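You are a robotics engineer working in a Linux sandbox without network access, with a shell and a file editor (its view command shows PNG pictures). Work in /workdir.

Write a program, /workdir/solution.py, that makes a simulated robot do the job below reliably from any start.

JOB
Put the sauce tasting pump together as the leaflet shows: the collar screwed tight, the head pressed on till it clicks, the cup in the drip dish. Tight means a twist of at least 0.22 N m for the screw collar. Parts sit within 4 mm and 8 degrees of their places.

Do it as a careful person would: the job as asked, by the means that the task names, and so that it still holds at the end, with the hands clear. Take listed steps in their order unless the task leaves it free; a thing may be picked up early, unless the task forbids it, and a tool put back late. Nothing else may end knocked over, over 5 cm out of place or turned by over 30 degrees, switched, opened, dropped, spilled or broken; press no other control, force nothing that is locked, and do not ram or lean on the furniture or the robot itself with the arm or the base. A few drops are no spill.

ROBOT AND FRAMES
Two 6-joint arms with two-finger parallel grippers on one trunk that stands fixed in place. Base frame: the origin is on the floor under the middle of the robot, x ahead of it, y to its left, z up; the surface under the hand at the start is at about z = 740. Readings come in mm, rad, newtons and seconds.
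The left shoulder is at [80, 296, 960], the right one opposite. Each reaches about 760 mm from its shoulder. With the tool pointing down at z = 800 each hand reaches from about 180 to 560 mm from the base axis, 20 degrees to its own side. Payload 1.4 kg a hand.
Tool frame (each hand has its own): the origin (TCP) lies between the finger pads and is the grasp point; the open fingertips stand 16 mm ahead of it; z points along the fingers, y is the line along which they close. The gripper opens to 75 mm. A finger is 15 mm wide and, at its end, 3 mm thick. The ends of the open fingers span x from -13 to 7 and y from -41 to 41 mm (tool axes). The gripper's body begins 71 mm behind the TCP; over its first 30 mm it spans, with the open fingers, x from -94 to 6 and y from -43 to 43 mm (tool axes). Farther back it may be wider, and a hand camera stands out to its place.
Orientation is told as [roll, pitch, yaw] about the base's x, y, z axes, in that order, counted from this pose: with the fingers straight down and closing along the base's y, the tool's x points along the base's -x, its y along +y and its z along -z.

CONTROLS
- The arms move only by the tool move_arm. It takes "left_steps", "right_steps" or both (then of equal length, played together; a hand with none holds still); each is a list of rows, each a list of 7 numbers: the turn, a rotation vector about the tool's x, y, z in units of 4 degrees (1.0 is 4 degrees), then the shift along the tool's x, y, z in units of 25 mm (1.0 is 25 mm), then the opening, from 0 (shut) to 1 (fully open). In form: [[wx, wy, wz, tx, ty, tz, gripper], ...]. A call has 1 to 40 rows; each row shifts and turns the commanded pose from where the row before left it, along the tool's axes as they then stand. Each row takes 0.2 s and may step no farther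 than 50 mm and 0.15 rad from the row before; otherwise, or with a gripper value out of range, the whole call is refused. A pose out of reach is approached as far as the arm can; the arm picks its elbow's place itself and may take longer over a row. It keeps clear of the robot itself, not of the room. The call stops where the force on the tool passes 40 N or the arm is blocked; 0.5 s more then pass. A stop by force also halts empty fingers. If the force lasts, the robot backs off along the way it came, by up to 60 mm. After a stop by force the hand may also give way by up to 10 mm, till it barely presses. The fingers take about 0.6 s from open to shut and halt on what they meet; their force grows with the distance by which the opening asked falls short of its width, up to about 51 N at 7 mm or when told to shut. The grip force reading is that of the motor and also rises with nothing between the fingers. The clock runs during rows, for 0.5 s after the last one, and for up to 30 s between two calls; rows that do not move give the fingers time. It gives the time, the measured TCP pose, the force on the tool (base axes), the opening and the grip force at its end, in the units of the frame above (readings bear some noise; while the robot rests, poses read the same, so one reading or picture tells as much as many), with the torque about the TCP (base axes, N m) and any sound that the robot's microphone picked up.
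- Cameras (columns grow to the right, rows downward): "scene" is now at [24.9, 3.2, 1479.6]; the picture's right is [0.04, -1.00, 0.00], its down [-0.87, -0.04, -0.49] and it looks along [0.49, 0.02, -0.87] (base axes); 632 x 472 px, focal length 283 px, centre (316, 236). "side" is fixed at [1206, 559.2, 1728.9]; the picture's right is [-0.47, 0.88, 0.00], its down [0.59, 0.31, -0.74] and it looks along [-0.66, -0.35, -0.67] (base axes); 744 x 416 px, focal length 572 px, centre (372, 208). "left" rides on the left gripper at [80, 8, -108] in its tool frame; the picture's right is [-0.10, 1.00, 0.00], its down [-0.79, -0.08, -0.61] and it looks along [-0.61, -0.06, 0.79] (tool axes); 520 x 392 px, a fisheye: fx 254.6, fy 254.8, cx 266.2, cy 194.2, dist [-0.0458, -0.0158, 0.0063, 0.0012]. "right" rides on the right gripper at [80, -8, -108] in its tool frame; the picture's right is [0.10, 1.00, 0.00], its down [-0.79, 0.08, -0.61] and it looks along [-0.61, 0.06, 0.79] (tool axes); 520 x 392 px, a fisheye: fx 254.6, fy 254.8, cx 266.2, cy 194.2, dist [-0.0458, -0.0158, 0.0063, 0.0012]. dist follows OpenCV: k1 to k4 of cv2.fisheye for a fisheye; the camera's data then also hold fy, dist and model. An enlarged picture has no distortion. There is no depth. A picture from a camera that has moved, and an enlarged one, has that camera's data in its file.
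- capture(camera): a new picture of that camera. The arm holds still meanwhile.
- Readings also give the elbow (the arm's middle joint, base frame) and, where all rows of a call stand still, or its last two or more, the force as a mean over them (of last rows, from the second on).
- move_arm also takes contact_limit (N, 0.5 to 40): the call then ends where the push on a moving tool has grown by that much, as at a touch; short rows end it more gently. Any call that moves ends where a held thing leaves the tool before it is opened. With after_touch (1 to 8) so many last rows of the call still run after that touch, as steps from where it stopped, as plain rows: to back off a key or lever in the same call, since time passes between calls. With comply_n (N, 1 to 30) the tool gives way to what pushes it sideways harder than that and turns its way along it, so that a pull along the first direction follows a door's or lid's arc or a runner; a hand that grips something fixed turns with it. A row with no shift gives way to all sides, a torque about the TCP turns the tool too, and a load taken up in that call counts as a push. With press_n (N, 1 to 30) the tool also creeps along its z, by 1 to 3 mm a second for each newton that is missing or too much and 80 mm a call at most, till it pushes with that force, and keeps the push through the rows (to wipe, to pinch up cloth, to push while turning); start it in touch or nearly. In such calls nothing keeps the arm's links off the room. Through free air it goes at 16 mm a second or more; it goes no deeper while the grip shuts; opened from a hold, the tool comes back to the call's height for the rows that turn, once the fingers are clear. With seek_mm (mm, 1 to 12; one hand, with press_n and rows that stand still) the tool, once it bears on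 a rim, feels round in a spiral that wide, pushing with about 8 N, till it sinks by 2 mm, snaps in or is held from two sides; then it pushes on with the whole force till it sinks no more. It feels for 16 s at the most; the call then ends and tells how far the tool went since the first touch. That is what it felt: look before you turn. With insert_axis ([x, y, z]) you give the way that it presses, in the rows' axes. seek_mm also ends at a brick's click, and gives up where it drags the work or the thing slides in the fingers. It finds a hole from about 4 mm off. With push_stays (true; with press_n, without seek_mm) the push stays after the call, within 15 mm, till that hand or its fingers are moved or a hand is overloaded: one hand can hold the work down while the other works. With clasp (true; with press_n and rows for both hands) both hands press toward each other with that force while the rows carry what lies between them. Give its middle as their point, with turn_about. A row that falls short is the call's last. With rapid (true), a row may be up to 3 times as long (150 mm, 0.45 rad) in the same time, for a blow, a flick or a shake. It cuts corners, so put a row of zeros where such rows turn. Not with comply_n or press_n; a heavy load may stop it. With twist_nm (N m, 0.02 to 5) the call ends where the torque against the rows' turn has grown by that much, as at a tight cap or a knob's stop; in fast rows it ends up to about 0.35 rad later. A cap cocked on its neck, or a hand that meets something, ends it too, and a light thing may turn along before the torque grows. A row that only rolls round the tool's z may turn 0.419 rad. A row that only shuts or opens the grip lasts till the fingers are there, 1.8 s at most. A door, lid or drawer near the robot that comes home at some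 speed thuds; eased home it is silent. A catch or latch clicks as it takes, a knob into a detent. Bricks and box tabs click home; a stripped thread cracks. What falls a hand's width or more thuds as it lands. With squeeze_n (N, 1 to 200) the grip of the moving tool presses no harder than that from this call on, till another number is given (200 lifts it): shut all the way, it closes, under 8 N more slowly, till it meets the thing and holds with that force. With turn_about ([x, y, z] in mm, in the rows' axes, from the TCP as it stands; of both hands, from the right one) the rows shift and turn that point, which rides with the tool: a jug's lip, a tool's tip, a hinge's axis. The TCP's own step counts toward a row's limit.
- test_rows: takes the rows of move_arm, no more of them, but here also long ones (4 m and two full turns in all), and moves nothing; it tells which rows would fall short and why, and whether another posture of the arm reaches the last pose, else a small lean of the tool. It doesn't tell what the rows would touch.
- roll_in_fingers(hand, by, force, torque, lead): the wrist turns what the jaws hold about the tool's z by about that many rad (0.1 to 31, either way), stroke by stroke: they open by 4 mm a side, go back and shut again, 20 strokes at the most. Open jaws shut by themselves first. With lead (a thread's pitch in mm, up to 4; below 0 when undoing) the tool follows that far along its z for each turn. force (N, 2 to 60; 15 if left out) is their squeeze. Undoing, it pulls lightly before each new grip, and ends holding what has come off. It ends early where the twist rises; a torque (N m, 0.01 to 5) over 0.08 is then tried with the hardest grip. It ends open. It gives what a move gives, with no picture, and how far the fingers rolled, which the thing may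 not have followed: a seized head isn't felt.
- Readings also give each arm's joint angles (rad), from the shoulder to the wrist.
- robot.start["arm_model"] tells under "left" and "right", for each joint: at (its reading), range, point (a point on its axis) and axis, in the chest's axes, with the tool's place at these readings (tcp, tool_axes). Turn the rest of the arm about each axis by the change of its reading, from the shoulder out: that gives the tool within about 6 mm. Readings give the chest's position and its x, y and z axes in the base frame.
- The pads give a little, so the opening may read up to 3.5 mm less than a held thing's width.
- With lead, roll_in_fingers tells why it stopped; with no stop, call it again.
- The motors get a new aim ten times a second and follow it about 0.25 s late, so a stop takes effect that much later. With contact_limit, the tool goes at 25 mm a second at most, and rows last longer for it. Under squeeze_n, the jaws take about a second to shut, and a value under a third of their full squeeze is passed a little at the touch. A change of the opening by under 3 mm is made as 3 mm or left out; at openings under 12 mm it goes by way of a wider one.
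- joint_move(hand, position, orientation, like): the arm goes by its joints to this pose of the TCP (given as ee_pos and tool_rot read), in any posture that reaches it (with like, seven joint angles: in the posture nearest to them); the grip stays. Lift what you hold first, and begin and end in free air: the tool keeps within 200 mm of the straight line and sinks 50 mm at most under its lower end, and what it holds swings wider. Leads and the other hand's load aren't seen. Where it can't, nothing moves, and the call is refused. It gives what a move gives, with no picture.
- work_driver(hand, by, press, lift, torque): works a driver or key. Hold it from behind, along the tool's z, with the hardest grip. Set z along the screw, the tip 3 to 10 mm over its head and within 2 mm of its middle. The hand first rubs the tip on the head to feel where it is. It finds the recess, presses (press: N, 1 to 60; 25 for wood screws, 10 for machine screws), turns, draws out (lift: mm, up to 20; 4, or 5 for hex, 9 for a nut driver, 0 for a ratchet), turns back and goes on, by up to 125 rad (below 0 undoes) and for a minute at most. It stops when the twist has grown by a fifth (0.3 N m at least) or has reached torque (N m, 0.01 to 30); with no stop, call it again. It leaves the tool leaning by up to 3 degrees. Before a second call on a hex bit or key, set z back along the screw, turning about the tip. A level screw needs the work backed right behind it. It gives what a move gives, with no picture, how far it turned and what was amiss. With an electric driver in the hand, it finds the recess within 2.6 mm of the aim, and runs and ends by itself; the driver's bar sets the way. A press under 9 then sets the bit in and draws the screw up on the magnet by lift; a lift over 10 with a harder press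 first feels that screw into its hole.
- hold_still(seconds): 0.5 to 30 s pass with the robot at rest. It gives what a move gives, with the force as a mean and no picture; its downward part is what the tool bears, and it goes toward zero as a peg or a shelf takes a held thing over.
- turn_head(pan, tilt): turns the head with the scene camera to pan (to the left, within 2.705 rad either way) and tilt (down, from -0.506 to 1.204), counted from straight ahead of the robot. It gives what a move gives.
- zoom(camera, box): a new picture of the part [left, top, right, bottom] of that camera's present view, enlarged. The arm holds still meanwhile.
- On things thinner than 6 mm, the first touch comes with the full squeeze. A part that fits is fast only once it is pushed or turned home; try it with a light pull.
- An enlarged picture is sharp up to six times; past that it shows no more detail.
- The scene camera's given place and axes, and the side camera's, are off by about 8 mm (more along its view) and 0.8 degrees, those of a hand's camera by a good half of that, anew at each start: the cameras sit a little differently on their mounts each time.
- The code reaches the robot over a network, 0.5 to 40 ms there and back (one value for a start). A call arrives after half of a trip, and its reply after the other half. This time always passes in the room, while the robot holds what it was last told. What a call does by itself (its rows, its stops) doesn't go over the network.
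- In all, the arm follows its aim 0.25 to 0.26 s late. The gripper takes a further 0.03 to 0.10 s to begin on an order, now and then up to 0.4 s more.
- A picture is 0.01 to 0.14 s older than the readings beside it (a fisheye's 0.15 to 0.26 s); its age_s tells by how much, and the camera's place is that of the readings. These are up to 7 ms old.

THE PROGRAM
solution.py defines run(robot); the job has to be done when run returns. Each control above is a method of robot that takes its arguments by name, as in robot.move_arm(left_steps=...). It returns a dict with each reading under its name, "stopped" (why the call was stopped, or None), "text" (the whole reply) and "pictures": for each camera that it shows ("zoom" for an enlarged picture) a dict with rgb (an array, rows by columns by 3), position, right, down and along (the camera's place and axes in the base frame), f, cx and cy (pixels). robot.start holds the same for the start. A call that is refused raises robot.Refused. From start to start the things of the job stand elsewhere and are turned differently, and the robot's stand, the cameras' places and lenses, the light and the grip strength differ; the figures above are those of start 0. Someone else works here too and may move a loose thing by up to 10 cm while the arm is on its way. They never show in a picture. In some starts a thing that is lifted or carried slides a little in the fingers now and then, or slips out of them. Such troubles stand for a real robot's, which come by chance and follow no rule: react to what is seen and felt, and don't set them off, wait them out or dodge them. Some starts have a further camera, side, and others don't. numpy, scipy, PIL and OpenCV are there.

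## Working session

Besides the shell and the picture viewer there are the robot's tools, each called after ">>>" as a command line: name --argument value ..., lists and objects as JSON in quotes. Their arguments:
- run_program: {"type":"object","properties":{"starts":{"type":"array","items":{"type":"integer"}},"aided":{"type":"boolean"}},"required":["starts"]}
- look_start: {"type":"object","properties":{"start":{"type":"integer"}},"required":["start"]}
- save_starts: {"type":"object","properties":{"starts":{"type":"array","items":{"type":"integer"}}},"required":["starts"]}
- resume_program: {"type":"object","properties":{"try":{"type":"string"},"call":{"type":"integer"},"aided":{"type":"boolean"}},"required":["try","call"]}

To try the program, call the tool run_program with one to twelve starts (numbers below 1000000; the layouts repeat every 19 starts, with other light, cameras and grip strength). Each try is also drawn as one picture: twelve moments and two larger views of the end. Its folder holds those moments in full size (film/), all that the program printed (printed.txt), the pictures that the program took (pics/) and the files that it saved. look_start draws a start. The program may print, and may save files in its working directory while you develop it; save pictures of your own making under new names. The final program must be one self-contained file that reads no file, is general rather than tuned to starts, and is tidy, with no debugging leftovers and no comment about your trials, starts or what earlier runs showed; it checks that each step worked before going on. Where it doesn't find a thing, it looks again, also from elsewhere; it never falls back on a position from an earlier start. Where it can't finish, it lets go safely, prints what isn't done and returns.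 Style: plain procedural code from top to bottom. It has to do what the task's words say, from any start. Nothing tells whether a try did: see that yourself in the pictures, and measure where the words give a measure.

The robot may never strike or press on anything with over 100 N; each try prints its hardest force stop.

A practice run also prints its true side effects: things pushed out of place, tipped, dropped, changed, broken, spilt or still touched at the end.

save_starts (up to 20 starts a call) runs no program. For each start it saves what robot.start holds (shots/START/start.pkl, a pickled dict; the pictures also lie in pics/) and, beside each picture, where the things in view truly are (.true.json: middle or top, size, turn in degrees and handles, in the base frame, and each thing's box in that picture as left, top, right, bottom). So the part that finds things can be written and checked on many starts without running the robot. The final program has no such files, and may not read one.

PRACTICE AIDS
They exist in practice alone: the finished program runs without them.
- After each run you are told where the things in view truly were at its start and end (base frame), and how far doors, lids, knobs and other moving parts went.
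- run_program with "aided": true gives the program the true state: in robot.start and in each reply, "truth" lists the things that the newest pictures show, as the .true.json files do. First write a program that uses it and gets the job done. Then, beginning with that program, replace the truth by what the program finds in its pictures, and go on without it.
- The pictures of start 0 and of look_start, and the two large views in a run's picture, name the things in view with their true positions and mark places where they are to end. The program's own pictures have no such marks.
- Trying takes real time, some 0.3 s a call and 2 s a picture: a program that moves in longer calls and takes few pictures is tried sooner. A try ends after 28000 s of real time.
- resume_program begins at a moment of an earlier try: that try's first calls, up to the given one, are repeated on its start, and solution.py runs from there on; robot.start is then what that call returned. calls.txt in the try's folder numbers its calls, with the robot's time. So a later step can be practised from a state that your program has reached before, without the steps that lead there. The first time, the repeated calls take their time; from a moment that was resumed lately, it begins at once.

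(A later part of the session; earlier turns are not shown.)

```bash
cd /workdir; cat src/e_clear.py src/f_move.py src/g_look.py
```

```text
# ---------------------------------------------------------------- keeping clear

HAND_BALLS = np.array(
    [(x, y, -74, 14) for x in np.linspace(-82, -5, 5) for y in (-32, -11, 11, 32)] + [(-80, 0, -93, 19)]
    + [(-44, 0, z, 31) for z in (-100, -120, -140)] + [(x, 0, -119, 10) for x in range(-5, 70, 14)]
    + [(85, y, -118, 20) for y in (-8, 8)], float)
LINK_BALLS = [np.array(balls, float) for balls in (
    [(0, 0, 180, 55), (0, 0, 264, 60)],
    [(60, 0, 55, 55), (120, 0, 60, 48), (180, 0, 60, 48), (245, 0, 60, 50)],
    [(74, 0, 0, 42), (74, 0, 50, 42), (74, 0, 70, 42), (37, 0, 25, 42)])]
HAND_SHAPE = [block((-94, 6), (-43, 43), (-88, -57)), solid([(-170, 30), (-88, 30)], at=shift(-44)),
              block((70, 104), (-22, 22), (-134, -100)), block((-20, 70), (-10, 10), (-125, -113))]
TRUNK = hulls([block((-300, 158), (-435, 435), (795, 862)), solid([(860, 45), (1560, 45)]),
               *(solid([(860, 55), (990, 55)], at=shift(60, y)) for y in (300, -300))])
# What the robot keeps its arms out of, going by their readings.
KEEP_OUT = hulls([block((-300, 168), (-470, 470), (785, 864)),
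                  *(solid([(860, 75), (1005, 75)], at=shift(60, y)) for y in (300, -300))])
# The fittings behind the work and the wall beside it, in the stand's frame.
ROOM = hulls([block((290, 900), (-900, 700), (0, 350)), block((-900, 900), (-900, -680), (0, 900))])


def hand_balls(opening):
    """Balls (x, y, z, radius) that fill the gripper, in the tool frame."""
    rows = []
    for z, count in ((14.3, 3), (9, 3), (3, 3), (-4, 4), (-12, 4), (-22, 4), (-34, 4), (-46, 4), (-59, 5)):
        edge, radius = np.interp(z, FINGER[:, 0], FINGER[:, 1]), np.interp(z, FINGER[:, 0], FINGER[:, 2]) / 2
        places = np.linspace(edge + radius, FINGER_BACK + 1 - radius, count)
        rows += [(x, side * (opening / 2 + radius), z, radius) for x in places for side in (1, -1)]
    return np.vstack([rows, HAND_BALLS])


def part_balls(name, T):
    """Balls that fill a part at T."""
    rows = []
    for pose, half, corner in HULLS[name]:
        radius = norm(half[:2] - corner) + corner
        heights = np.linspace(-half[2], half[2], int(2 * half[2] / max(radius, 6)) + 2) * 0.8
        if radius < 15:
            rows += [(*spot(T @ pose, z=z), radius) for z in heights]
        else:
            rims = [ring(z, *(half[:2] - 4), max(corner - 4, 0), 0, 0)[::6] for z in heights]
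            rows += [(*point, 5) for point in carry(T @ pose, np.vstack(rims))]
    return np.array(rows)


def arm_balls(hand, q, balls):
    """Centres and radii of the balls that fill an arm, with these balls riding on its tool."""
    frames = links(hand, q)
    centres = [carry(T, b[:, :3]) for T, b in zip((*frames[:3], frames[-1]), (*LINK_BALLS, balls))]
    return np.concatenate(centres, -2), np.concatenate([b[:, 3] for b in (*LINK_BALLS, balls)])


def riding_balls(hand):
    """The gripper's balls as it stands, and those of what it holds."""
    held = [part_balls(name, state.known[name]) for name, holder in state.held.items() if holder == hand]
    return np.vstack([hand_balls(state.width[hand]), *held])


def obstacles(skip=(), moved=None, room=ROOM):
    """Hulls of the robot's trunk, the room and the known things, some skipped or taken as moved."""
    known = {**standing_things(), **(moved or {})}
    placed = [(T, HULLS[name]) for name, T in known.items() if name not in skip]
    placed += [(known["stand"], room)] if "stand" in known else []
    return TRUNK + [(T @ pose, half, corner) for T, boxes in placed for pose, half, corner in boxes]


def distance_to(boxes, centres, radii, horizon=60.0):
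    """The least distance between each set of balls and these hulls, counted up to the horizon."""
    least = np.full(centres.shape[:-2], horizon)
    flat, each = centres.reshape(-1, 3), np.broadcast_to(radii, centres.shape[:-1]).ravel()
    for T, half, corner in boxes:
        extent = np.abs(T[:3, :3]) @ half + horizon
        near = np.flatnonzero(np.abs(flat[:, 2] - T[2, 3]) < extent[2] + each)
        near = near[(np.abs(flat[near, :2] - T[:2, 3]) < extent[:2] + each[near, None]).all(1)]
        np.minimum.at(least.reshape(-1), near // len(radii), hull_distance(T, half, corner, flat[near]) - each[near])
    return least


def clearance(hand, q, balls, boxes, other_q=None):
    """How far the arm stays from the table, these hulls and the other arm, for each set of joint angles."""
    centres, radii = arm_balls(hand, q, balls)
    least = np.minimum(distance_to(boxes, centres, radii), (centres[..., 2] - radii).min(-1) - TABLE)
    least = np.minimum(least, distance_to(KEEP_OUT, *arm_balls(hand, q - joint_error(hand, q), balls)))
    other = OTHER[hand]
    theirs, sizes = arm_balls(other, joints_now(other) if other_q is None else other_q, riding_balls(other))
    apart = cdist(centres.reshape(-1, 3), theirs[sizes > 4]) - sizes[sizes > 4]
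    return np.minimum(least, (apart.min(1).reshape(centres.shape[:-1]) - radii).min(-1) - 10)


# ---------------------------------------------------------------- moving
# state.aim holds the pose each arm was last told. The soft joints trail it, the more the harder the tool presses.

def take_reply(reply):
    state.reply = reply
    state.clicked |= "head" in state.held and "snap" in reply["text"].partition("heard:")[2]
    for hand in SIDE:
        joints = solve_joints(hand, reading(hand))
        shake_play(hand, joints - state.joints.get(hand, joints))
        state.joints[hand], state.width[hand] = joints, reply[hand + "_opening"]
        if reply["stopped"] or f"{hand} hand out of reach" in reply["text"] or hand not in state.aim:
            state.aim[hand] = reading(hand)


def command(name, **arguments):
    try:
        take_reply(getattr(state.robot, name)(**arguments))
    except state.robot.Refused as refusal:
        raise Trouble(f"the robot refused a call: {refusal}")


def play(hand, aims, **options):
    """Leads an arm's aim through these poses."""
    for first in range(0, len(aims), 40):
        poses = np.array([state.aim[hand], *aims[first:first + 40]])
        steps = inv(poses[:-1]) @ poses[1:]
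        turns = Rotation.from_matrix(steps[:, :3, :3]).as_rotvec() / (4 * DEG)
        rows = np.column_stack([turns, steps[:, :3, 3] / 25, np.full(len(steps), state.grip[hand])])
        command("move_arm", **{hand + "_steps": rows.tolist()}, **options)
        if state.reply["stopped"] or f"{hand} hand out of reach" in state.reply["text"]:
            raise Trouble(f"the {hand} arm was stopped: {state.reply['stopped'] or 'it cannot get there'}")
        state.aim[hand] = poses[-1]


def lag(hand):
    return motion_between(reading(hand), state.aim[hand])


def eased(count):
    """Shares of a move after each of its rows, starting and ending gently."""
    pace = np.minimum(np.minimum(np.arange(count), np.arange(count)[::-1]) + 1, 3)
    return np.cumsum(pace) / pace.sum()


def sweep(hand, goal):
    """Goes to these true joint angles along a straight line in joint space."""
    start, end = solve_joints(hand, state.aim[hand]), as_read(hand, goal)
    poses = links(hand, np.linspace(start, end, 21))[-1]
    pace = np.abs([norm(motion_between(A, B).reshape(2, 3), axis=1) for A, B in zip(poses, poses[1:])]).max(0)
    count = int(20 * max(pace[0] / 0.13, pace[1] / 38)) + 3
    play(hand, links(hand, start + eased(count)[:, None] * (end - start))[-1])


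def way_to(hand, T):
    """The change of the reading that brings the tool to T."""
    q = solve_joints(hand, T)
    if joint_slack(hand, q) < -0.005:
        raise Trouble(f"a place is out of the {hand} arm's reach")
    return motion_between(reading(hand), links(hand, as_read(hand, q))[-1])


def shove(hand, motion, pace=12.0):
    """Moves the aim along a straight line, by up to pace mm a row."""
    count = int(max(norm(motion[3:]) / pace, norm(motion[:3]) / 0.1) * 1.3) + 1
    play(hand, [nudged(state.aim[hand], motion * share) for share in eased(count)])


def relax(hand):
    """Takes the push out of the arm."""
    shove(hand, -lag(hand))


def reach(hand, T, within_mm=0.7):
    """Takes the tool straight to T and takes up what the soft joints leave."""
    for _ in range(10):
        motion = way_to(hand, T)
        if norm(motion[3:]) < within_mm and norm(motion[:3]) < within_mm * DEG:
            break
        shove(hand, motion)
        if norm(lag(hand)[3:]) > 12:
            relax(hand)
            raise Trouble(f"the {hand} hand met something")


def lower(hand, T, step=3.0, press=7.0):
    """Takes the tool down to T, or till it trails its aim by press mm. Returns the height that is still missing."""
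    while True:
        left = spot(tool_now(hand))[2] - T[2, 3]
        if left < 0.5 or -lag(hand)[5] > press:
            return left
        motion = way_to(hand, shift(z=left - min(step, left + 0.5)) @ T)
        motion[:5] *= 0.7
        motion[3:5] = np.clip(motion[3:5] + lag(hand)[3:5], -6, 6) - lag(hand)[3:5]
        shove(hand, motion)


def withdraw(hand, distance):
    """Backs the hand out in the plane of its fingers, along the way that gets it clearest."""
    tool, count = tool_now(hand), 120
    slants, tips = rng.normal(0, 0.3, (2, count)) * rng.random(count)
    slants += rng.choice([0, 0.5, 1], count) * np.arctan2(tool[2, 0], -tool[2, 2])
    shares = np.linspace(0, 1, 9)[:, None] * rng.choice([1, 1, 0.6, 0.35], count)
    ways = (tool @ shift(distance * shares * np.sin(slants), 0, -distance * shares * np.cos(slants))
            @ spin("y", tips * shares ** 2))
    q = solve_joints(hand, ways)
    gaps = clearance(hand, q, riding_balls(hand), obstacles())
    score = gaps[-1] + 10 * np.minimum(gaps.min(0) - gaps[0], 0) - 10 * np.abs(tips)
    best = np.argmax(score + 1000 * np.minimum(joint_slack(hand, q[1:]).min(0) - 0.02, 0))
    play(hand, links(hand, as_read(hand, q[1:, best]))[-1])


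def rise(hand, height):
    """Lifts the tool by this much, or as far as the arm can."""
    poses = shift(z=np.linspace(0, height, 8)) @ tool_now(hand)
    reachable = joint_slack(hand, solve_joints(hand, poses)) > 0
    shove(hand, way_to(hand, poses[max(np.cumprod(reachable).sum() - 1, 0)]) - lag(hand), 10)


def route(hand, goal, margin=30.0):
    """Joint angles to pass through, clear of everything known: the shortest way over random stations."""
    start, balls, boxes = joints_now(hand), riding_balls(hand), obstacles()
    ends = clearance(hand, np.array([start, goal]), balls, boxes)
    for count, scatter, margin in ((0, 0, margin), (120, 0.25, margin), (250, 0.5, margin), (400, 0.8, 15), (400, 0.4, 10)):
        extra = start + rng.random((count, 1)) * (goal - start) + rng.normal(0, scatter, (count, 6))
        exits = shift(*rng.normal(0, 50, (3, count // 4, 1))) @ links(hand, np.array([start, goal]))[-1]
        nodes = np.vstack([start, goal, extra, *solve_joints(hand, exits), PARKED])
        good = (joint_slack(hand, nodes) > 0.05) & (clearance(hand, nodes, balls, boxes) > margin)
        nodes = np.vstack([nodes[:2], nodes[2:][good[2:]]])
        weights = [1.5, 1.5, 1.2, 0.8, 0.6, 0.4]
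        lengths, cleared = cdist(nodes * weights, nodes * weights) + 0.1, set()
        for _ in range(1 + count):
            before = shortest_path(lengths, indices=1, return_predecessors=True)[1]
            way = [0]
            while way[-1] != 1 and before[0] >= 0:
                way.append(before[way[-1]])
            legs = [leg for leg in zip(way, way[1:]) if leg not in cleared]
            if before[0] < 0:
                break
            if not legs:
                return nodes[way[1:]]
            a, b = legs[0]
            line = np.linspace(nodes[a], nodes[b], int(lengths[a, b] / 0.05) + 3)
            from_ends = cdist(spot(links(hand, line)[-1]), spot(links(hand, nodes[:2])[-1]))
            needed = np.minimum(margin, (np.minimum(ends, 0.6 * ends) - 1 + 0.15 * from_ends).min(1))
            if (clearance(hand, line, balls, boxes) > needed).all():
                cleared.add((a, b))
            else:
                lengths[a, b] = lengths[b, a] = 0
    raise NoWay(f"there is no clear way for the {hand} arm")


def travel(hand, goal, margin=30.0):
    if np.abs(joints_now(hand) - goal).max() > 0.03:
        for station in route(hand, goal, margin):
            sweep(hand, station)


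def park():
    for hand in sorted(SIDE, key=lambda hand: -tool_now(hand)[2, 3]):
        travel(hand, PARKED)


def set_fingers(hand, opening, squeeze=200):
    """Opens the fingers to so many mm, or shuts them with a squeeze of so many newtons."""
    state.grip[hand], state.squeezing[hand] = min(opening / 75, 1.0), squeeze < 200
    with suppress(Trouble):
        return play(hand, [state.aim[hand]] * 3, squeeze_n=squeeze)
    play(hand, [state.aim[hand]] * 3, squeeze_n=squeeze)


# ---------------------------------------------------------------- looking

def good_fit(name):
    """The share of a thing's edges that must match for it to count as seen."""
    return {"spring": 0.33, "ball": 0.37, "jar": 0.38, "cup": 0.36, "dish": 0.36, "stand": 0.5}.get(name, 0.42)


def photograph(camera, point, radius):
    """An enlarged view of the ball with this radius about a point."""
    lens = state.lenses[camera]
    if camera != "scene":
        command("hold_still", seconds=0.5)
    local = spot(inv(camera_now(camera)), *point)
    if camera == "scene":
        middle, half = lens["f"] * local[:2] / local[2], lens["f"] * radius / local[2] * np.array([4 / 3, 1])
    else:
        angle = np.arctan2(norm(local[:2]), local[2])
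        bent = angle * (1 + np.polyval([*lens["dist"][::-1], 0], angle ** 2))
        middle, half = lens["f"] * bent * unit(local[:2]), np.full(2, lens["f"] * radius / norm(local))
    size = np.array(lens["rgb"].shape[1::-1])
    half = np.minimum(half * max(1, size[0] / 12 / half[0]), size / 2)
    middle = np.clip(middle + [lens["cx"], lens["cy"]], half, size - half)
    box = np.round(np.r_[middle - half, middle + half]).astype(int).tolist()
    view = make_view(state.robot.zoom(camera=camera, box=box)["pictures"]["zoom"], camera_now(camera))
    view.camera = camera
    return view


def place_blockers(view):
    view.blockers = {name: (SHAPES[name], apparent(view, name)) for name in state.known if name in SHAPES}
    for hand in SIDE:
        shape = finger_shapes(state.width[hand]) + HAND_SHAPE * (hand != view.camera)
        view.blockers[hand] = (shape, apparent(view, hand))


def recognise(view, name, allowance=None, strict=0.0, search=None):
    """Looks for a thing where it is believed to be, or within an allowance of that, and learns from it.

    A covariance to search within takes the place of the belief's own.
    Returns True if it is there, False if it is not, and None if too little of it would show.
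    """
    place_blockers(view)
    T, H = expectation(view, name)
    extra = 0 if allowance is None else H[:, SLOTS[name]] @ allowance @ H[:, SLOTS[name]].T
    cov = (2 * H @ state.doubt @ H.T + extra if search is None else search) + spread(0.3, 0.3, 0.3, 0.3)
    fit = sight(view, name, T, cov)
    report(view, name, T, cov, fit)
    if fit.quality < good_fit(name) + strict or surprise(T, cov, fit.T) > 30:
        return False if fit.share > 0.25 else None
    if allowance is not None:
        loosen(name, allowance)
    learn(view, fit, T, H)
    return True


def middle_of(name):
    return spot(pose_of(name), *MIDDLES[name])


def size_of(name):
    return norm(part_balls(name, EYE)[:, :3] - MIDDLES[name], axis=1).max() + 6


def viewpoints(hand, point, directions, distance, scatter, count=12000):
    """Joint angles from which the hand's camera sees a point past its fingers, the best first."""
    looks = unit(directions[rng.integers(len(directions), size=count)] + rng.normal(0, scatter, (count, 3)))
    ranges, offsets = distance * (1 + np.abs(rng.normal(0, 2 * scatter, count))), rng.normal(0, 0.15, (2, count))
    cameras = axes(point - looks * ranges[:, None], rng.normal(size=(count, 3)), looks)
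    q = solve_joints(hand, cameras @ spin("x", -0.4 - np.abs(offsets[0]) / 2) @ spin("y", offsets[1])
                     @ inv(camera_mount(hand)))
    cost = 3 * cdist(looks, directions).min(1) + ranges / distance + 0.15 * norm(q - joints_now(hand), axis=1)
    good = np.flatnonzero(joint_slack(hand, q) > 0.08)
    lines = point - looks[good, None] * (ranges[good, None] * np.linspace(0.25, 1, 16))[..., None]
    theirs, sizes = arm_balls(OTHER[hand], joints_now(OTHER[hand]), HAND_BALLS)
    past_arm = (cdist(lines.reshape(-1, 3), theirs) - sizes).reshape(len(good), 16 * len(sizes)).min(1)
    good = good[np.minimum(distance_to(obstacles(), lines, np.zeros(16)), past_arm) > 12]
    return q[good[np.argsort(cost[good])[:400]]]


def look_from(hand, point, directions, distance, margin=30.0, coming=()):
    """Brings a hand's camera to where it looks at a point as nearly along one of these directions as it can.

    It leaves room for the other arm's coming joint angles.
    """
    for scatter in (0.15, 0.3, 0.6):
        q = viewpoints(hand, point, unit(np.array(directions, float)), distance, scatter)
        for other_q in (None, *coming):
            q = q[clearance(hand, q, riding_balls(hand), obstacles(), other_q) > margin] if len(q) else q
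        for _ in range(3):
            if len(q):
                with suppress(NoWay):
                    return travel(hand, q[0], margin)
                q = q[norm(q - q[0], axis=1) > 0.8]
    raise NoWay(f"the {hand} camera cannot get a view")


def calibrate(hand):
    """The hand looks at its own fingers, and at the stand from several sides."""
    count, s = 0, SIDE[hand]
    for x, y in ((0.3, -0.2), (0, 0.25), (0.7, -0.1), (0.1, -0.7), (0.6, -0.6)) * 2:
        look_from(hand, middle_of("stand"), [(x, s * y, -1)], 260 if count else 300, 30 if count else 55)
        if count < 2:
            set_fingers(hand, (75, 30)[count])
            recognise(photograph(hand, spot(tool_now(hand)), state.width[hand] / 2 + 24), hand)
            set_fingers(hand, 75)
        count += bool(recognise(photograph(hand, middle_of("stand"), 120 if count else 150), "stand"))
        if count == 5:
            break
    travel(hand, PARKED)
    if count < 3:
        raise Trouble(f"the {hand} camera does not make out the stand")
```

```bash
cd /workdir; cat src/h_find.py src/h_plan.py
```

```text
# ---------------------------------------------------------------- finding things

# How a thing can rest, the usual ways first: its direction that points up, and the height of its middle.
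RESTS = {
    "leaflet": [(0, 0, 1, 132)], "stand": [(0, 0, 1, 15)], "board": [(0, 0, 1, 8)],
    "head": [(0, 0, 1, 16), (-0.09, 0.95, 0.3, 12.3), (-0.09, -0.95, 0.3, 12.3), (0, 0, -1, 16)],
    "piston": [(0, 0, 1, 33), (1, 0, -0.09, 8.3)],
    "dish": [(0, 0, 1, 8), (0, 0, -1, 8)],
    "collar": [(0, 0, 1, 14), (0, 0, -1, 15), (1, 0, -0.73, 21.8), (1, 0, 0, 25.6)],
    "jar": [(0, 0, 1, 52), (1, 0, 0, 28), (0, 0, -1, 53)],
    "barrel": [(1, 0, 0.16, 13.5), (0, 0, -1, 56)],
    "cup": [(0, 0, 1, 18), (1, 0, 0.19, 18.7), (0, 0, -1, 18)],
    "spring": [(0, 0, 1, 18), (1, 0, 0, 9)],
    "ball": [(0, 0, 1, 6)],
}
COLOURS = {"head": "red", "piston": "blue", "board": "green", "dish": "dark", "collar": "dark", "barrel": "pale",
           "cup": "pale"}


def rest_poses(name, rest, step):
    """Poses of a thing that rests in this way over the base's origin, turned by steps of so many degrees."""
    T = shift(z=TABLE + rest[3]) @ inv(axes(MIDDLES[name], [1, 0, 0.01], rest[:3]))
    period = SEATS[name].turn if name in SEATS and abs(rest[2]) == 1 else 360
    return spin("z", np.arange(0, period if period > 15 else 1, step) * DEG) @ T


def colour_mask(view, name):
    """The pixels whose colour suits a thing."""
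    r, g, b = np.moveaxis(cv2.GaussianBlur(view.rgb, (0, 0), 1.5).astype(np.float32) + 10, -1, 0)
    masks = {"red": r > 1.5 * np.maximum(g, b), "blue": (b > 1.35 * r) & (b > 1.1 * g),
             "green": (g > 1.25 * r) & (g > 1.08 * b)}
    plain, dark = ~sum(masks.values()).astype(bool), r + g + b < 0.5 * np.percentile(r + g + b, 85)
    masks.update(dark=plain & dark, pale=plain & ~dark)
    if name in COLOURS:
        return masks[COLOURS[name]]
    return cv2.blur((masks["pale"] | masks["green"]).astype(np.float32), (41, 41)) > 0.3


def unexplained(view):
    """The pixels that show neither the robot nor a known thing, though things may lie on flat ones."""
    mask, boxes = np.ones(view.size[::-1], np.uint8), obstacles(room=[])
    for hand in SIDE:
        centres, radii = arm_balls(hand, joints_now(hand), riding_balls(hand))
        boxes += [(shift(*centre), np.full(3, radius), radius) for centre, radius in zip(centres, radii)]
    for T, half, corner in boxes:
        points = carry(T, np.vstack([ring(z, *half[:2], corner, 0, 0)[::4] for z in (-half[2], half[2])]))
        depth = (points - spot(view.T)) @ view.T[:3, 2] - 20
        front, back = points[depth > 0, None], points[depth <= 0]
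        cuts = front + (back - front) * (depth[depth > 0, None] / (depth[depth > 0, None] - depth[depth <= 0]))[..., None]
        if len(front) and hull_distance(T, half, corner, spot(view.T)) > 10:
            outline = cv2.convexHull(project(view, np.vstack([front[:, 0], *cuts])).astype(np.int32))
            cv2.polylines(mask, [outline], True, 0, 7)
            if half[2] > 6 or half[:2].min() < 60:
                cv2.fillConvexPoly(mask, outline, 0)
    return mask


def ground_height(points):
    """How high the board or the stand's plate lifts what lies at these places."""
    height = 0 * points[..., 0]
    for name in {"board", "stand"} & set(state.known):
        T, half, _ = HULLS[name][0]
        height += 2 * half[2] * (np.abs(carry(inv(pose_of(name) @ T), points)[..., :2]) < half[:2]).all(-1)
    return height


def ground_points(view, pixels, height):
    """Where the rays through these pixels are so high over the table."""
    rays = np.column_stack([(pixels - view.middle) / view.f, np.ones(len(pixels))]) @ view.T[:3, :3].T
    return spot(view.T) + rays * ((TABLE + height - view.T[2, 3]) / np.minimum(rays[:, 2], -0.05))[:, None]


def edge_scores(view, layers, name, T, offsets):
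    """How well a thing at T matches the edge layers after each of these shifts."""
    central = shift(*offsets.mean(0)) @ T
    points, tangents = contour(SHAPES[name], spot(inv(central) @ view.T), size_of(name) / 6)
    chosen = np.unique(np.linspace(0, len(points) - 1, 70).astype(int))
    bins = direction_bins(pixels_and_normals(view, central, points[chosen], tangents[chosen])[1])
    moves, score = (offsets @ view.T[:3, :3]).astype(np.float32), 0
    for point, k in zip(carry(inv(view.T) @ T, points[chosen]).astype(np.float32), bins):
        u, v = (((point[i] + moves[:, i]) * view.f / (point[2] + moves[:, 2]) + view.middle[i] + 0.5)
                .astype(int).clip(0, view.size[i] - 1) for i in (0, 1))
        score += layers[k, v, u]
    return score / len(bins)


def guesses(view, name):
    """For each way a thing may rest and be turned, the pose at which it matches the unexplained edges best."""
    free = unexplained(view)
    layers = np.array([cv2.dilate(layer * free, np.ones((3, 3))) for layer in view.layers])
    size = size_of(name) * view.f / norm(ground_points(view, view.size[None] / 2, 0) - spot(view.T))
    busy = cv2.blur((layers.max(0) > 0.6).astype(np.float32), (int(1.5 * size),) * 2) > 0.08
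    likely = cv2.dilate(colour_mask(view, name) * free, np.ones((7, 7))) & busy
    pixels, out = 3 * np.argwhere(likely[::3, ::3])[:, ::-1], []
    for rest in RESTS[name]:
        middles = ground_points(view, pixels, rest[3] + ground_height(ground_points(view, pixels, rest[3])))
        if name in SEATS:
            middles = middles[(np.abs(carry(inv(pose_of("stand")), middles)[:, :2] - [25, -70]) < [265, 570]).all(1)]
        for T in rest_poses(name, rest, 400 / size) if len(middles) else ():
            if name not in ("leaflet", "stand") or T[0, 0] > 0.7:
                offsets = middles - spot(T, *MIDDLES[name])
                score = edge_scores(view, layers, name, T, offsets)
                out.append(Record(score=score.max(), view=view, rest=rest, T=shift(*offsets[score.argmax()]) @ T))
    return out


def rest_allowance(name, T, across):
    """How far off a thing at rest may be; near the board it may lie partly on it."""
    uneven = name in SEATS and np.ptp(ground_height(spot(T, *MIDDLES[name]) + (size_of(name) + 9) * RADIAL)) > 0
    lean = 5 if uneven and name in ("barrel", "head") else 0.3 if abs(T[2, 2]) > 0.999 else 2
    turn = min(400 / size_of(name), 5)
    return spread(lean, turn, across, 4 if uneven else 0.4, T[:3, :3] @ MIDDLES[name])


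def locate(name, views):
    """Looks for a thing all over these views, makes sure of it in a close-up and adds it to what is known."""
    fits, tested = [], []
    for view in views:
        view.T = camera_now(view.camera)
        place_blockers(view)
    ranked = sorted((g for view in views for g in guesses(view, name)), key=lambda g: -g.score)
    for guess in [g for rest in RESTS[name] for g in [g for g in ranked if g.rest == rest][:5]]:
        range_doubt = along((0.006 if "stand" in state.known else 0.025) * (spot(guess.T) - spot(guess.view.T)))
        guess.doubt = rest_allowance(name, guess.T, 3) + spread(0.7, 0, 0, 2) + range_doubt
        fit = sight(guess.view, name, guess.T, guess.doubt)
        u, v = project(guess.view, part_balls(name, fit.T)[:, :3]).astype(int).clip(0, guess.view.size - 1).T
        guess.merit = fit.quality * min(fit.share + 0.3, 1) * min(colour_mask(guess.view, name)[v, u].mean() + 0.4, 1)
        if guess.merit > good_fit(name) + 0.08:
            fits.append(guess)
    for guess in sorted(fits, key=lambda g: 0.13 * (g.rest != RESTS[name][0]) - g.merit
                        + 0.25 * state.mistaken.count((name, g.rest))):
        if all(norm(spot(guess.T) - place) > 10 for place in tested):
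            tested.append(spot(guess.T))
            assume(name, guess.T, rest_allowance(name, guess.T, 10))
            note("located", name, guess.merit, guess.view.camera, middle_of(name), guess.T[2, :3])
            view = photograph(guess.view.camera, middle_of(name), size_of(name) + 20)
            if recognise(view, name, strict=0.08, search=guess.doubt + spread(0.5, 0.5, 2, 1)):
                state.finder[name], state.rest[name] = guess.view.camera, guess.rest
                return
            forget(name)


def missing_parts():
    return [name for name in RESTS if name in SEATS and name not in state.known]


def table_spots():
    return [spot(pose_of("stand"), x, y) for x in (-160, 60) for y in (-130, 130, -400, 400)]


def search_from_head():
    if missing_parts():
        views = [photograph("scene", point, 150) for point in table_spots()]
        for name in missing_parts():
            locate(name, views)


def search_from_hands(wanted):
    """The hands' cameras go over the table till all parts are found, and more closely for the one wanted now."""
    for distance, slant in ((300, -0.3), (260, 0.4)):
        for point in table_spots():
            hand = "left" if point[1] > pose_of("stand")[1, 3] else "right"
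            if wanted in missing_parts() or (missing_parts() and slant < 0):
                with suppress(NoWay):
                    look_from(hand, point, [(slant, 0, -1)], distance, 50)
                    view = photograph(hand, point, 0.55 * distance)
                    for name in missing_parts():
                        locate(name, [view])
                    travel(hand, PARKED)


def check_table(wanted):
    """Looks whether the loose parts still lie where they were, and finds those that do not."""
    park()
    views = [photograph("scene", spot(pose_of("stand"), -30, y), 230) for y in (-250, 250)]
    for name in SEATS:
        if name in state.known and name not in state.fitted and state.finder[name] == "scene":
            view, allowance = views[int(middle_of(name)[1] > pose_of("stand")[1, 3])], nudge_allowance(name, 1.5)
            if not recognise(view, name, allowance, strict=0.12):
                if recognise(photograph("scene", middle_of(name), size_of(name) + 20), name, allowance) is False:
                    note("gone", name)
                    forget(name)
    search_from_head()
    search_from_hands(wanted)
    if wanted not in state.known:
        raise Trouble(f"the {wanted} is nowhere to be seen")


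def turn_head(pan, tilt):
    command("turn_head", pan=pan, tilt=tilt)
    picture = state.robot.capture(camera="scene")["pictures"]["scene"]
    T = axes(picture["position"], picture["right"], picture["along"])
    assume("scene", T, spread(0.6, 0.6, 5, 5) + along(18 * T[:3, 2]))
    if "stand" in state.known:
        recognise(photograph("scene", middle_of("stand"), 160), "stand")


def survey():
    """Finds the stand, the leaflet, the board and the parts, and learns the errors of both arms."""
    park()
    for pan, tilt in ((0, 1.05), (0.3, 0.95), (-0.3, 1.15)):
        turn_head(pan, tilt)
        for name, point in (("stand", (420, 0, TABLE)), ("leaflet", (600, 220, 870)), ("board", (370, 240, TABLE))):
            for radius in (270, 400):
                if name not in state.known:
                    locate(name, [photograph("scene", np.array(point), radius)])
        if {"stand", "leaflet", "board"} <= set(state.known):
            break
    if "stand" not in state.known:
        raise Trouble("the stand is nowhere to be seen")
    if pan:
        turn_head(0, 1.05)
    search_from_head()
    for hand in SIDE:
        calibrate(hand)


# ---------------------------------------------------------------- choosing how to hold a part

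def seat(on, at, entry, turn=15, fall=0.0, slack=3.5, lean=4.0):
    """Where a part belongs on another.

    The part first meets anything entry mm over the place where it is let go, and drops by fall from there. It fits
    again after a turn by so many degrees, and counts as seated within slack mm of its height and lean degrees.
    """
    return Record(on=on, at=at, entry=entry, turn=turn, fall=fall, slack=slack, lean=lean * DEG)


SEATS = {
    "jar": seat("stand", shift(z=12), 28, turn=90, slack=4),
    "barrel": seat("jar", shift(z=7.1), 98),
    "ball": seat("barrel", shift(z=58.4), 0, fall=62.6, slack=15, lean=90),
    "spring": seat("barrel", shift(z=57.4), 17, fall=37.6, slack=12, lean=20),
    "piston": seat("barrel", shift(z=93), 19, slack=5, lean=9),
    "collar": seat("jar", shift(z=102.7), 65),
    "head": seat("piston", shift(z=53.5), 14, turn=360, lean=6),
    "dish": seat("stand", shift(-73.4, 0, 9.5) @ spin("z", 90 * DEG), 5, turn=180, slack=2.2, lean=3),
    "cup": seat("dish", shift(z=3.2), 13),
}
HOVER, LIFT, RELEASE = 16.0, 70.0, 9.0
HOPELESS = 2.5


def grip(width, heights, pad, squeeze, azimuths=range(360), slide=0.0, walls=(0,), stop=0.0, tilt=125, room=20, cost=0.0):
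    """A way to hold a part where it is this wide; on a soft part the fingers stop at a set opening.

    The pads' point (x, z) goes to a height on its axis or on a wall so far off it, and may slide along flat sides.
    """
    return Record(width=width, heights=heights, pad=(pad[0], 0, pad[1]), squeeze=squeeze, azimuths=list(azimuths),
                  slide=slide, walls=walls, stop=stop, least=stop - 2 if stop else width - 5, tilt=tilt,
                  opening=min(width + room, 75), cost=cost, grasps=None)


GRIPS = {
    "jar": [grip(56, (62, 74), (-3, 4), 30, range(0, 360, 90)), grip(42.5, (96, 99), (-2, 6), 30, room=24, cost=0.3)],
    "barrel": [grip(27, (109, 111.5), (-1, 10), 30, room=17), grip(26.2, (66, 80), (-1, 9), 30, room=17)],
    "ball": [grip(12, (0, 0), (0, 11.5), 10, tilt=40, room=16),
             grip(12, (0, 0), (0.3, 12.5), 10, slide=3, tilt=50, room=10, cost=0.4)],
    "spring": [grip(18, (30, 32), (-2, 8), 10, room=18), grip(18, (27, 31), (0, 11), 10, room=18, cost=0.2)],
    "piston": [grip(11, (50, 58), (-2, 7), 25), grip(11, (32, 45), (0, 12), 25, cost=0.2)],
    "collar": [grip(51.4, (11, 13), (-3, 8), 30)],
    "head": [grip(38, (28, 28), (-2, 8), 40)],
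    "dish": [grip(52, (13, 15), (-0.5, 11.5), 15, (0, 180), 17), grip(60, (13, 15), (-0.5, 11.5), 15, (90, 270), 14),
             grip(2, (12, 13), (-0.5, 11.5), 15, (0, 180), 12, (-24.7, 24.7), cost=0.15),
             grip(2, (12, 13), (-0.5, 11.5), 15, (90, 270), 9, (-28.7, 28.7), cost=0.15)],
    "cup": [grip(44, (32, 35), (-2, 7), 6, stop=37.5)],
}


def seat_of(name):
    """A part's pose when it is fitted; the head's spout points to the dish."""
    T = pose_of(SEATS[name].on) @ SEATS[name].at
    return axes(spot(T), -pose_of("stand")[:3, 0], UP) if name == "head" else T


def turned_copies(name, T):
    """The poses of a part that serve as well as T."""
    copies = T @ spin("z", np.arange(0, 360, SEATS[name].turn) * DEG)
    leans = (0, -0.4, 0.4) if name == "ball" else (0,)
    return np.vstack([copies @ spin("x", a) @ spin("y", b) for a in leans for b in leans])


def release_poses(name):
    return turned_copies(name, shift(z=SEATS[name].fall) @ seat_of(name))


def grasps_of(name, hold, count=6000):
    """Tool poses in a part's frame at which the fingers touch it with their pads only."""
    if hold.grasps is None:
        slides, tilts = rng.uniform(-1, 1, (2, count))
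        grasps = (shift(z=rng.uniform(*hold.heights, count)) @ spin("z", rng.choice(hold.azimuths, count) * DEG)
                  @ shift(slides * hold.slide, rng.choice(hold.walls, count)) @ spin("y", tilts * hold.tilt * DEG)
                  @ DOWN @ inv(shift(*hold.pad)))
        balls = hand_balls(hold.width + 6)
        hold.grasps = grasps[distance_to(HULLS[name], carry(grasps, balls[:, :3]), balls[:, 3], 5.0) > 2.3]
    return hold.grasps


def awkwardness(hand, tools, rises, opening, boxes):
    """How near the arm comes to its stops or to touching anything on a vertical line over each tool pose.

    Zero is ideal, 1 is barely clear, and from HOPELESS on it will not do.
    """
    q, balls = solve_joints(hand, shift(z=np.array(rises))[:, None] @ tools), hand_balls(opening)
    balls[:, 3] += np.clip(-balls[:, 2] / 15, 0, 6)
    cost = np.exp((0.045 - joint_slack(hand, q).min(0)) / 0.08) + (tools[:, 2, 1] / 0.25) ** 2
    good = np.flatnonzero(cost < 1.4)
    good = good[np.argsort(cost[good] > 1, kind="stable")[:600]]
    total = np.full(len(tools), np.inf)
    total[good] = cost[good] + np.exp((0.5 - clearance(hand, q[:, good], balls, boxes, PARKED).min(0)) / 3)
    return total


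def drawbacks(name, hand, start, grasps):
    """Counts against grasps whose camera sees the part end on or behind another, and those like one that failed."""
    eyes = spot(grasps @ CAMERA[hand]) - MIDDLES[name]
    cost = 0.5 * np.exp((unit(eyes)[:, 2] - 1) / 0.06)
    lines = carry(start, MIDDLES[name] + eyes[:, None] * np.linspace(0.1, 0.7, 8)[:, None]) + np.outer(np.arange(8), 3 * UP)
    cost += 0.5 * (distance_to(obstacles([name, *state.fitted]), lines, np.zeros(8), 10.0) < 6)
    for failed_name, failed_hand, failed in state.failed:
        if (failed_name, failed_hand) == (name, hand):
            cost += 0.7 * (((start @ grasps)[:, :3, :3] * failed[:3, :3]).sum((1, 2)) > 2.6)
    return cost


def pick_costs(name, hand, hold, tools, boxes):
    return awkwardness(hand, tools, (5 * (name == "ball"), 12, 30, LIFT), hold.opening, boxes)


def picks(name, start):
    """For each hand and way of holding, the grasps by which a part can be taken from this pose, the easiest first."""
    out, boxes = [], obstacles(moved={name: start})
    for hold in GRIPS[name]:
        for hand in SIDE:
            grasps = grasps_of(name, hold)
            grasps = grasps[np.abs((start @ grasps)[:, 2, 1]) < 0.25]
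            costs = pick_costs(name, hand, hold, start @ grasps, boxes)
            grasps, costs = grasps[costs < HOPELESS], costs[costs < HOPELESS]
            costs += hold.cost + drawbacks(name, hand, start, grasps)
            out.append((hand, hold, grasps[np.argsort(costs)], np.sort(costs)))
    return out


def seating_costs(name, hand, hold, tools, entry, boxes):
    """The awkwardness of setting a part down; the head is pressed on, which takes a wrist that stands over it."""
    cost = awkwardness(hand, tools, (0, entry / 2, entry + HOVER), hold.width + RELEASE, boxes)
    overhang = norm((spot(tools @ inv(FLANGE)) - spot(tools))[:, :2], axis=1)
    return cost + (name == "head") * (tools[:, 2, 3] > TABLE + 100) * (overhang / 130) ** 2


def best_carry(name, choices, goals, entry):
    """The easiest of these picks by which a part gets to one of these goals: a hand, a grasp and the goal; or None.

    Of grasps that are much alike, or differ only by a turn about a round part, only the easiest is tried.
    """
    best, least, boxes = None, np.inf, obstacles([name])
    for hand, hold, grasps, costs in choices:
        untried = (joint_slack(hand, solve_joints(hand, goals[:, None] @ grasps)) > 0.045).any(0)
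        traits = grasps[:, 2 * (len(goals) > 4):3] * [25, 25, 25, 0.6]
        for k in np.flatnonzero(untried):
            if untried[k] and costs[k] < least:
                untried &= norm(traits - traits[k], axis=(1, 2)) > 1
                placing = seating_costs(name, hand, hold, goals @ grasps[k], entry, boxes)
                if placing.min() < 1.5 and costs[k] + placing.min() < least:
                    least = costs[k] + placing.min()
                    best = Record(hand=hand, hold=hold, grasp=grasps[k], goal=goals[placing.argmin()], cost=least)
    return best


def free_places(name, count=3000):
    """Poses in which a part can rest on a free stretch of the table, the upright and the roomy ones first."""
    x, y, _ = carry(pose_of("stand"), rng.uniform([-170, -400, 0], [60, 430, 0], (count, 3))).T
    rests = np.array([rest_poses(name, rest, 360)[0] for rest in RESTS[name] if rest[2] != -1])
    places = shift(x, y) @ spin("z", rng.uniform(0, 2 * np.pi, count)) @ rng.choice(rests, count)
    balls = part_balls(name, EYE)
    room = distance_to(obstacles([name]), carry(places, balls[:, :3]), balls[:, 3], 45.0)
    order = np.argsort(np.abs(x - 370) / 10 + rng.normal(0, 8, count) - room - 10 * places[:, 2, 2])
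    return places[order[room[order] > 12]]


def plan_carry(name):
    """A carry straight to the part's seat, or else to a place on the table from which there is an easier one."""
    choices, entry = picks(name, pose_of(name)), SEATS[name].entry
    direct, detours = best_carry(name, choices, release_poses(name), entry), []
    if direct and direct.cost < 1.4:
        return direct, True
    for place in free_places(name)[:500]:
        first = best_carry(name, choices, turned_copies(name, place), 15)
        if first:
            second = best_carry(name, picks(name, place), release_poses(name), entry)
            detours.append((first.cost + (second.cost if second else 10), first))
        if sum(cost < 10 for cost, _ in detours) > 3 or len(detours) > 60:
            break
    cost, first = min(detours, key=lambda detour: detour[0], default=(np.inf, None))
    if direct and direct.cost < cost + 0.3:
        return direct, True
    if not first:
        forget(name)
        raise Trouble(f"no hand can get at the {name}")
    return first, False
```

```bash
cd /workdir; cat src/i_hand.py
```

```text
# ---------------------------------------------------------------- taking and setting down

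def nudge_allowance(name, across):
    """How a standing thing may have been shifted and turned since it was seen."""
    return spread(across / 7, across / 2, across, across / 7, middle_of(name) - spot(pose_of(name)))


def slip_allowance(name):
    """How a held part may have slid in the fingers since it was seen."""
    root = lever(spot(state.known[name]) - [0, 0, 8]) * [1 * DEG, 4 * DEG, 2 * DEG, 2, 0.5, 2]
    return root @ root.T


def still_held(name):
    """Whether the fingers are still apart and their camera sees the part between them."""
    hand = state.held[name]
    if state.width[hand] < state.hold.least - 1:
        return False
    view = photograph(hand, middle_of(name), size_of(name) + 15)
    return recognise(view, name, slip_allowance(name)) or recognise(view, name, 9 * slip_allowance(name))


def look_about(hand, name):
    """Takes a wide view of what stands round a part, which also tells the hand where it is."""
    view = photograph(hand, middle_of(name), 130)
    for other in sorted(standing_things(), key=lambda other: -size_of(other)):
        if other not in (name, "leaflet", *state.fitted) and norm(middle_of(other) - middle_of(name)) < size_of(other) + 90:
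            recognise(view, other, nudge_allowance(other, 1.0 if other in SEATS else 0.3), strict=0.08)


def close_on(name, plan):
    """Closes the fingers on a part by the planned grasp, looking at it on the way down."""
    hand, state.hold = plan.hand, plan.hold
    set_fingers(hand, plan.hold.opening)
    travel(OTHER[hand], PARKED)
    travel(hand, solve_joints(hand, shift(z=LIFT) @ pose_of(name) @ plan.grasp))
    look_about(hand, name)
    for height in (LIFT, 35, 14):
        reach(hand, shift(z=height) @ pose_of(name) @ plan.grasp, 1.0)
        view = photograph(hand, middle_of(name), size_of(name) + 10 + height / 3)
        if recognise(view, name, nudge_allowance(name, height / 20)) is False:
            if not over_seat(name):
                point = middle_of(name)
                state.mistaken.append((name, state.rest.get(name)))
                forget(name)
                locate(name, [photograph(hand, point, 130)])
            raise Trouble(f"the {name} is not where it was")
        if pick_costs(name, hand, plan.hold, (pose_of(name) @ plan.grasp)[None], obstacles()) > 2 * HOPELESS:
            raise Trouble(f"the fingers have no room at the {name}")
    reach(hand, shift(z=12) @ pose_of(name) @ plan.grasp)
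    missing = lower(hand, pose_of(name) @ plan.grasp)
    note("take: missing", missing, "lag", lag(hand)[3:])
    if missing > 4:
        raise Trouble(f"the fingers do not get down to the {name}")
    recognise(photograph(hand, middle_of(name), size_of(name) + 10), name)
    set_fingers(hand, plan.hold.stop, plan.hold.squeeze)
    note("width", state.width[hand], "force", state.reply[hand + "_grip_force"])
    if not plan.hold.least < state.width[hand] < plan.hold.width + 3:
        raise Trouble(f"the fingers missed the {name}")
    held = inv(tool_now(hand)) @ pose_of(name)
    note("grasp off", motion_between(EYE, held @ plan.grasp) / ([DEG] * 3 + [1] * 3))
    state.held[name] = hand
    assume(name, shift(y=-spot(held @ plan.grasp)[1]) @ held, np.zeros((6, 6)))
    loosen(name, slip_allowance(name) + spread(1.5, 1.5, 0.3, 0.3, [0, 0, 8] - spot(held)))


def over_seat(name):
    return name in state.known and norm((middle_of(name) - spot(seat_of(name), *MIDDLES[name]))[:2]) < 25


def lift_clear(name):
    """Lifts a held part clear of the table, or of its seat."""
    to_hover = seat_of(name)[2, 3] + SEATS[name].fall + SEATS[name].entry + HOVER - pose_of(name)[2, 3]
    rise(state.held[name], max(to_hover if over_seat(name) else TABLE + LIFT + 20 - middle_of(name)[2], 5))


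def loosen_grip(hand):
    set_fingers(hand, max(state.width[hand] + RELEASE, state.hold.width + RELEASE - 1, 14))


def let_go(name):
    hand, T = state.held[name], pose_of(name)
    relax(hand)
    loosen_grip(hand)
    forget(name)
    assume(name, T, spread(2, 2, 2, 2, T[:3, :3] @ MIDDLES[name]))
    withdraw(hand, 50)


def easiest_goal(name, goals, entry):
    """The one of these poses to which the hand can bring its part most easily as it holds it now."""
    hand = state.held[name]
    costs = seating_costs(name, hand, state.hold, goals @ inv(state.known[name]), entry, obstacles())
    note("goal cost", costs.min())
    if costs.min() > HOPELESS:
        raise Trouble(f"the {name} lies badly in the fingers")
    return goals[costs.argmin()]


def set_down(name, places):
    """Puts a held part on the table at one of these places."""
    hand, goal = state.held[name], easiest_goal(name, places, 15)
    travel(hand, solve_joints(hand, shift(z=30) @ goal @ inv(state.known[name])))
    if not still_held(name):
        raise Trouble(f"the {name} slipped away")
    reach(hand, shift(z=9) @ goal @ inv(state.known[name]))
    lower(hand, shift(z=-4) @ goal @ inv(state.known[name]))
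    let_go(name)
    state.finder[name] = "scene"
    if not recognise(photograph(hand, middle_of(name), size_of(name) + 25), name, nudge_allowance(name, 4)):
        forget(name)


def fetch(name):
    """Gets a part into a hand that can fit it, by way of another place on the table if need be."""
    for _ in range(4):
        if over_seat(name):
            park()
        else:
            check_table(name)
        plan, direct = plan_carry(name)
        note("plan", plan.hand, direct, plan.cost, plan.hold.width, np.degrees(np.arccos(-(pose_of(name) @ plan.grasp)[2, 2])))
        state.failed.append((name, plan.hand, pose_of(name) @ plan.grasp))
        close_on(name, plan)
        lift_clear(name)
        if not still_held(name):
            raise Trouble(f"the {name} slipped away")
        if direct:
            return
        set_down(name, turned_copies(name, plan.goal))
    raise Trouble(f"the {name} cannot be turned to suit its seat")


# ---------------------------------------------------------------- fitting

def watch(name, cameras, point):
    """Measures by sight how a held part stands to the thing that it goes onto."""
    base, seen = SEATS[name].on, set()
    for camera in cameras:
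        view = photograph(camera, point, 70)
        if name == "head":
            recognise(view, "collar", nudge_allowance("collar", 0.5))
        for thing, allowance in ((base, nudge_allowance(base, 0.5)), (name, slip_allowance(name))):
            if thing in seen:
                recognise(view, thing)
            elif recognise(view, thing, allowance) or recognise(view, thing, 16 * allowance):
                seen.add(thing)
    return len(seen) == 2


def tool_over_seat(name, turn, height):
    """The tool's pose that holds a part so high over its place of release; the collar starts over the piston's stem."""
    T = shift(z=SEATS[name].fall + height) @ seat_of(name) @ turn
    if name == "collar" and height > 20:
        T[:2, 3] = spot(pose_of("piston"), z=66)[:2]
    return T @ inv(state.known[name])


def post_observer(name, turn, point):
    """Brings the free hand's camera to where it sees a point from the side. Returns the cameras that look on."""
    hand = state.held[name]
    own = unit((point - spot(camera_now(hand))) * [1, 1, 0])
    directions = carry(spin("z", np.radians([55, 90, 125, -55, -90, -125])), [own - 0.5 * UP])[:, 0]
    coming = [solve_joints(hand, tool_over_seat(name, turn, h)) for h in (SEATS[name].entry / 2, -25 * (name == "head"))]
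    with suppress(NoWay):
        look_from(OTHER[hand], point, directions, 170, 20, coming)
        return hand, OTHER[hand]
    return hand, "scene"


def press_head():
    """Pushes the head straight down till it clicks; the soft arm pushes the harder the farther its aim is ahead."""
    hand = state.held["head"]
    set_fingers(hand, 0, 199)
    start = tool_now(hand)
    while not state.clicked and -lag(hand)[5] < 120 and state.reply[hand + "_contact_force"][2] < 36:
        motion, trail = 0.9 * way_to(hand, shift(z=tool_now(hand)[2, 3] - start[2, 3]) @ start), lag(hand)
        shove(hand, motion + 5 * (trail / -trail[5] if -trail[5] > 14 else np.r_[0, 0, 0, -UP]))
    note("press", lag(hand)[3:], state.reply[hand + "_contact_force"], state.clicked)
    for _ in range(8):
        if norm(lag(hand)[3:]) > 5:
            shove(hand, -0.6 * lag(hand))
    if not state.clicked:
        raise Trouble("the head does not click")


def line_up(name, turn, cameras, point, heights):
    """Holds a part at these heights in turn till both cameras see it right over its seat."""
    hand = state.held[name]
    for k, height in enumerate(heights):
        reach(hand, tool_over_seat(name, turn, height), 0.5)
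        if not watch(name, cameras, point):
            raise Trouble(f"the {name} cannot be lined up with the {SEATS[name].on}")
        off = motion_between(pose_of(name), tool_over_seat(name, turn, height) @ state.known[name])
        note("off", off / ([DEG] * 3 + [1] * 3))
        if k and norm(off[3:5]) < 0.7 and norm(off[:3]) < 2 * DEG:
            break
    reach(hand, tool_over_seat(name, turn, heights[-1] - 1), 0.4)


def fit_part(name):
    """Brings a held part over its seat, lines it up by sight, lowers it till it bears and lets go."""
    hand, place = state.held[name], SEATS[name]
    turn = inv(shift(z=place.fall) @ seat_of(name)) @ easiest_goal(name, release_poses(name), place.entry)
    travel(OTHER[hand], PARKED)
    travel(hand, solve_joints(hand, tool_over_seat(name, turn, place.entry + HOVER)))
    if not still_held(name):
        raise Trouble(f"the {name} slipped away")
    mouth = spot(seat_of(name)) + (place.fall + place.entry) * UP
    cameras = post_observer(name, turn, mouth + 10 * UP)
    line_up(name, turn, cameras, mouth + 10 * UP, place.entry + np.array([HOVER, 7, 5, 5, 5]))
    if name == "collar":
        if lower(hand, tool_over_seat(name, turn, 21)) > 1:
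            raise Trouble("the collar does not pass over the piston's stem")
        line_up(name, turn, cameras, spot(seat_of(name), z=15), (14, 11, 11))
    lower(hand, tool_over_seat(name, turn, 0 if place.fall else -5))
    note("fit: lag", lag(hand)[3:])
    watch(name, cameras, mouth if place.fall or name == "head" else mouth - 0.3 * place.entry * UP)
    off = motion_between(shift(z=place.fall) @ seat_of(name) @ turn, pose_of(name))
    note("fit: off", off / ([DEG] * 3 + [1] * 3))
    if off[5] > {"head": 12.5, "ball": 6, "spring": 10}.get(name, place.slack + 1) or norm(off[3:5]) > 7:
        raise Trouble(f"the {name} is stuck short of its seat")
    if name == "head":
        press_head()
    let_go(name)


def inspect(name, *others):
    """Looks at a fitted part and at what it sits on from two sides, or down the barrel. Returns whether it is there."""
    base, sightings, sunk = "collar" if name == "head" else SEATS[name].on, 0, SEATS[name].fall > 0
    loosen(base, nudge_allowance(base, 3 if sunk else 0.7))
    for attempt, hand in enumerate([*SIDE] * 2):
        point = spot(pose_of(base), z=105) if sunk or name == "barrel" else middle_of(name)
        direction = (0, 0, -1) if sunk else (0.7 - 0.25 * attempt * (attempt > 1), -0.7 * SIDE[hand], -0.7)
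        with suppress(NoWay):
            if sunk:
                travel(OTHER[hand], PARKED)
            look_from(hand, point, [direction], 150 if sunk else 190)
            view = photograph(hand, point, 35 if sunk else 60 if name == "barrel" else 85)
            recognise(view, base)
            if sunk:
                assume(name, seat_of(name), spread(2, 30, 1.2, 1.5))
                sightings += bool(recognise(view, name, strict=0.3 if name == "ball" else 0.08))
            else:
                sightings += bool(recognise(view, name) or recognise(view, name, spread(5, 5, 4, 8)))
            for other in others:
                recognise(view, other)
        if sightings == 2 - sunk:
            break
    return sightings > 0


def is_seated(name):
    """Whether a part is seen to sit right; the head is on once it has clicked."""
    if name in state.held or not over_seat(name):
        return False
    if name == "head" and state.clicked:
        return True
    if not inspect(name):
        forget(name)
        return False
    off, place = inv(seat_of(name)) @ pose_of(name), SEATS[name]
    note("in seat", motion_between(EYE, off) / ([DEG] * 3 + [1] * 3))
    return (name != "head" and abs(spot(off, *MIDDLES[name])[2] - MIDDLES[name][2]) < place.slack
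            and norm(spot(off)[:2]) < (2 + 0.5 * state.tries if name == "collar" else 7) and off[2, 2] > np.cos(place.lean))


def straight_pose(name):
    """Where a fitted part would stand in the very middle of its seat, the head upright with its spout to the dish."""
    T = pose_of(name)
    if name == "head":
        return axes(np.r_[spot(pose_of("collar"))[:2], T[2, 3]], -pose_of("stand")[:3, 0], UP)
    height = 100 if name == "barrel" else 0
    return shift(*(spot(seat_of(name), z=height) - spot(T, z=height))[:2]) @ T


def straighten(name):
    """Slides the barrel or the cup to the middle of its seat, or sets the head straight."""
    limit = {"barrel": 1.2, "cup": 2.0, "head": 2.0}[name]
    for attempt in range(4):
        loosen(name, nudge_allowance(name, 2) + spread(2 * (name == "head"), 0, 0, 0))
        if not inspect(name):
            raise Trouble(f"the {name} is no longer in its place")
        goal = straight_pose(name)
        off = motion_between(pose_of(name), goal)
        note("misplaced", name, off / ([DEG] * 3 + [1] * 3))
        if max(norm(off[3:]), norm(off[:3]) / (2 * DEG)) < limit * (1 + 0.25 * attempt):
            return
        plan = best_carry(name, picks(name, pose_of(name)), goal[None], 0)
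        if not plan:
            raise Trouble(f"no hand can set the {name} straight")
        close_on(name, plan)
        reach(plan.hand, straight_pose(name) @ inv(state.known[name]), 0.4)
        let_go(name)
    raise Trouble(f"the {name} does not stay straight")
```

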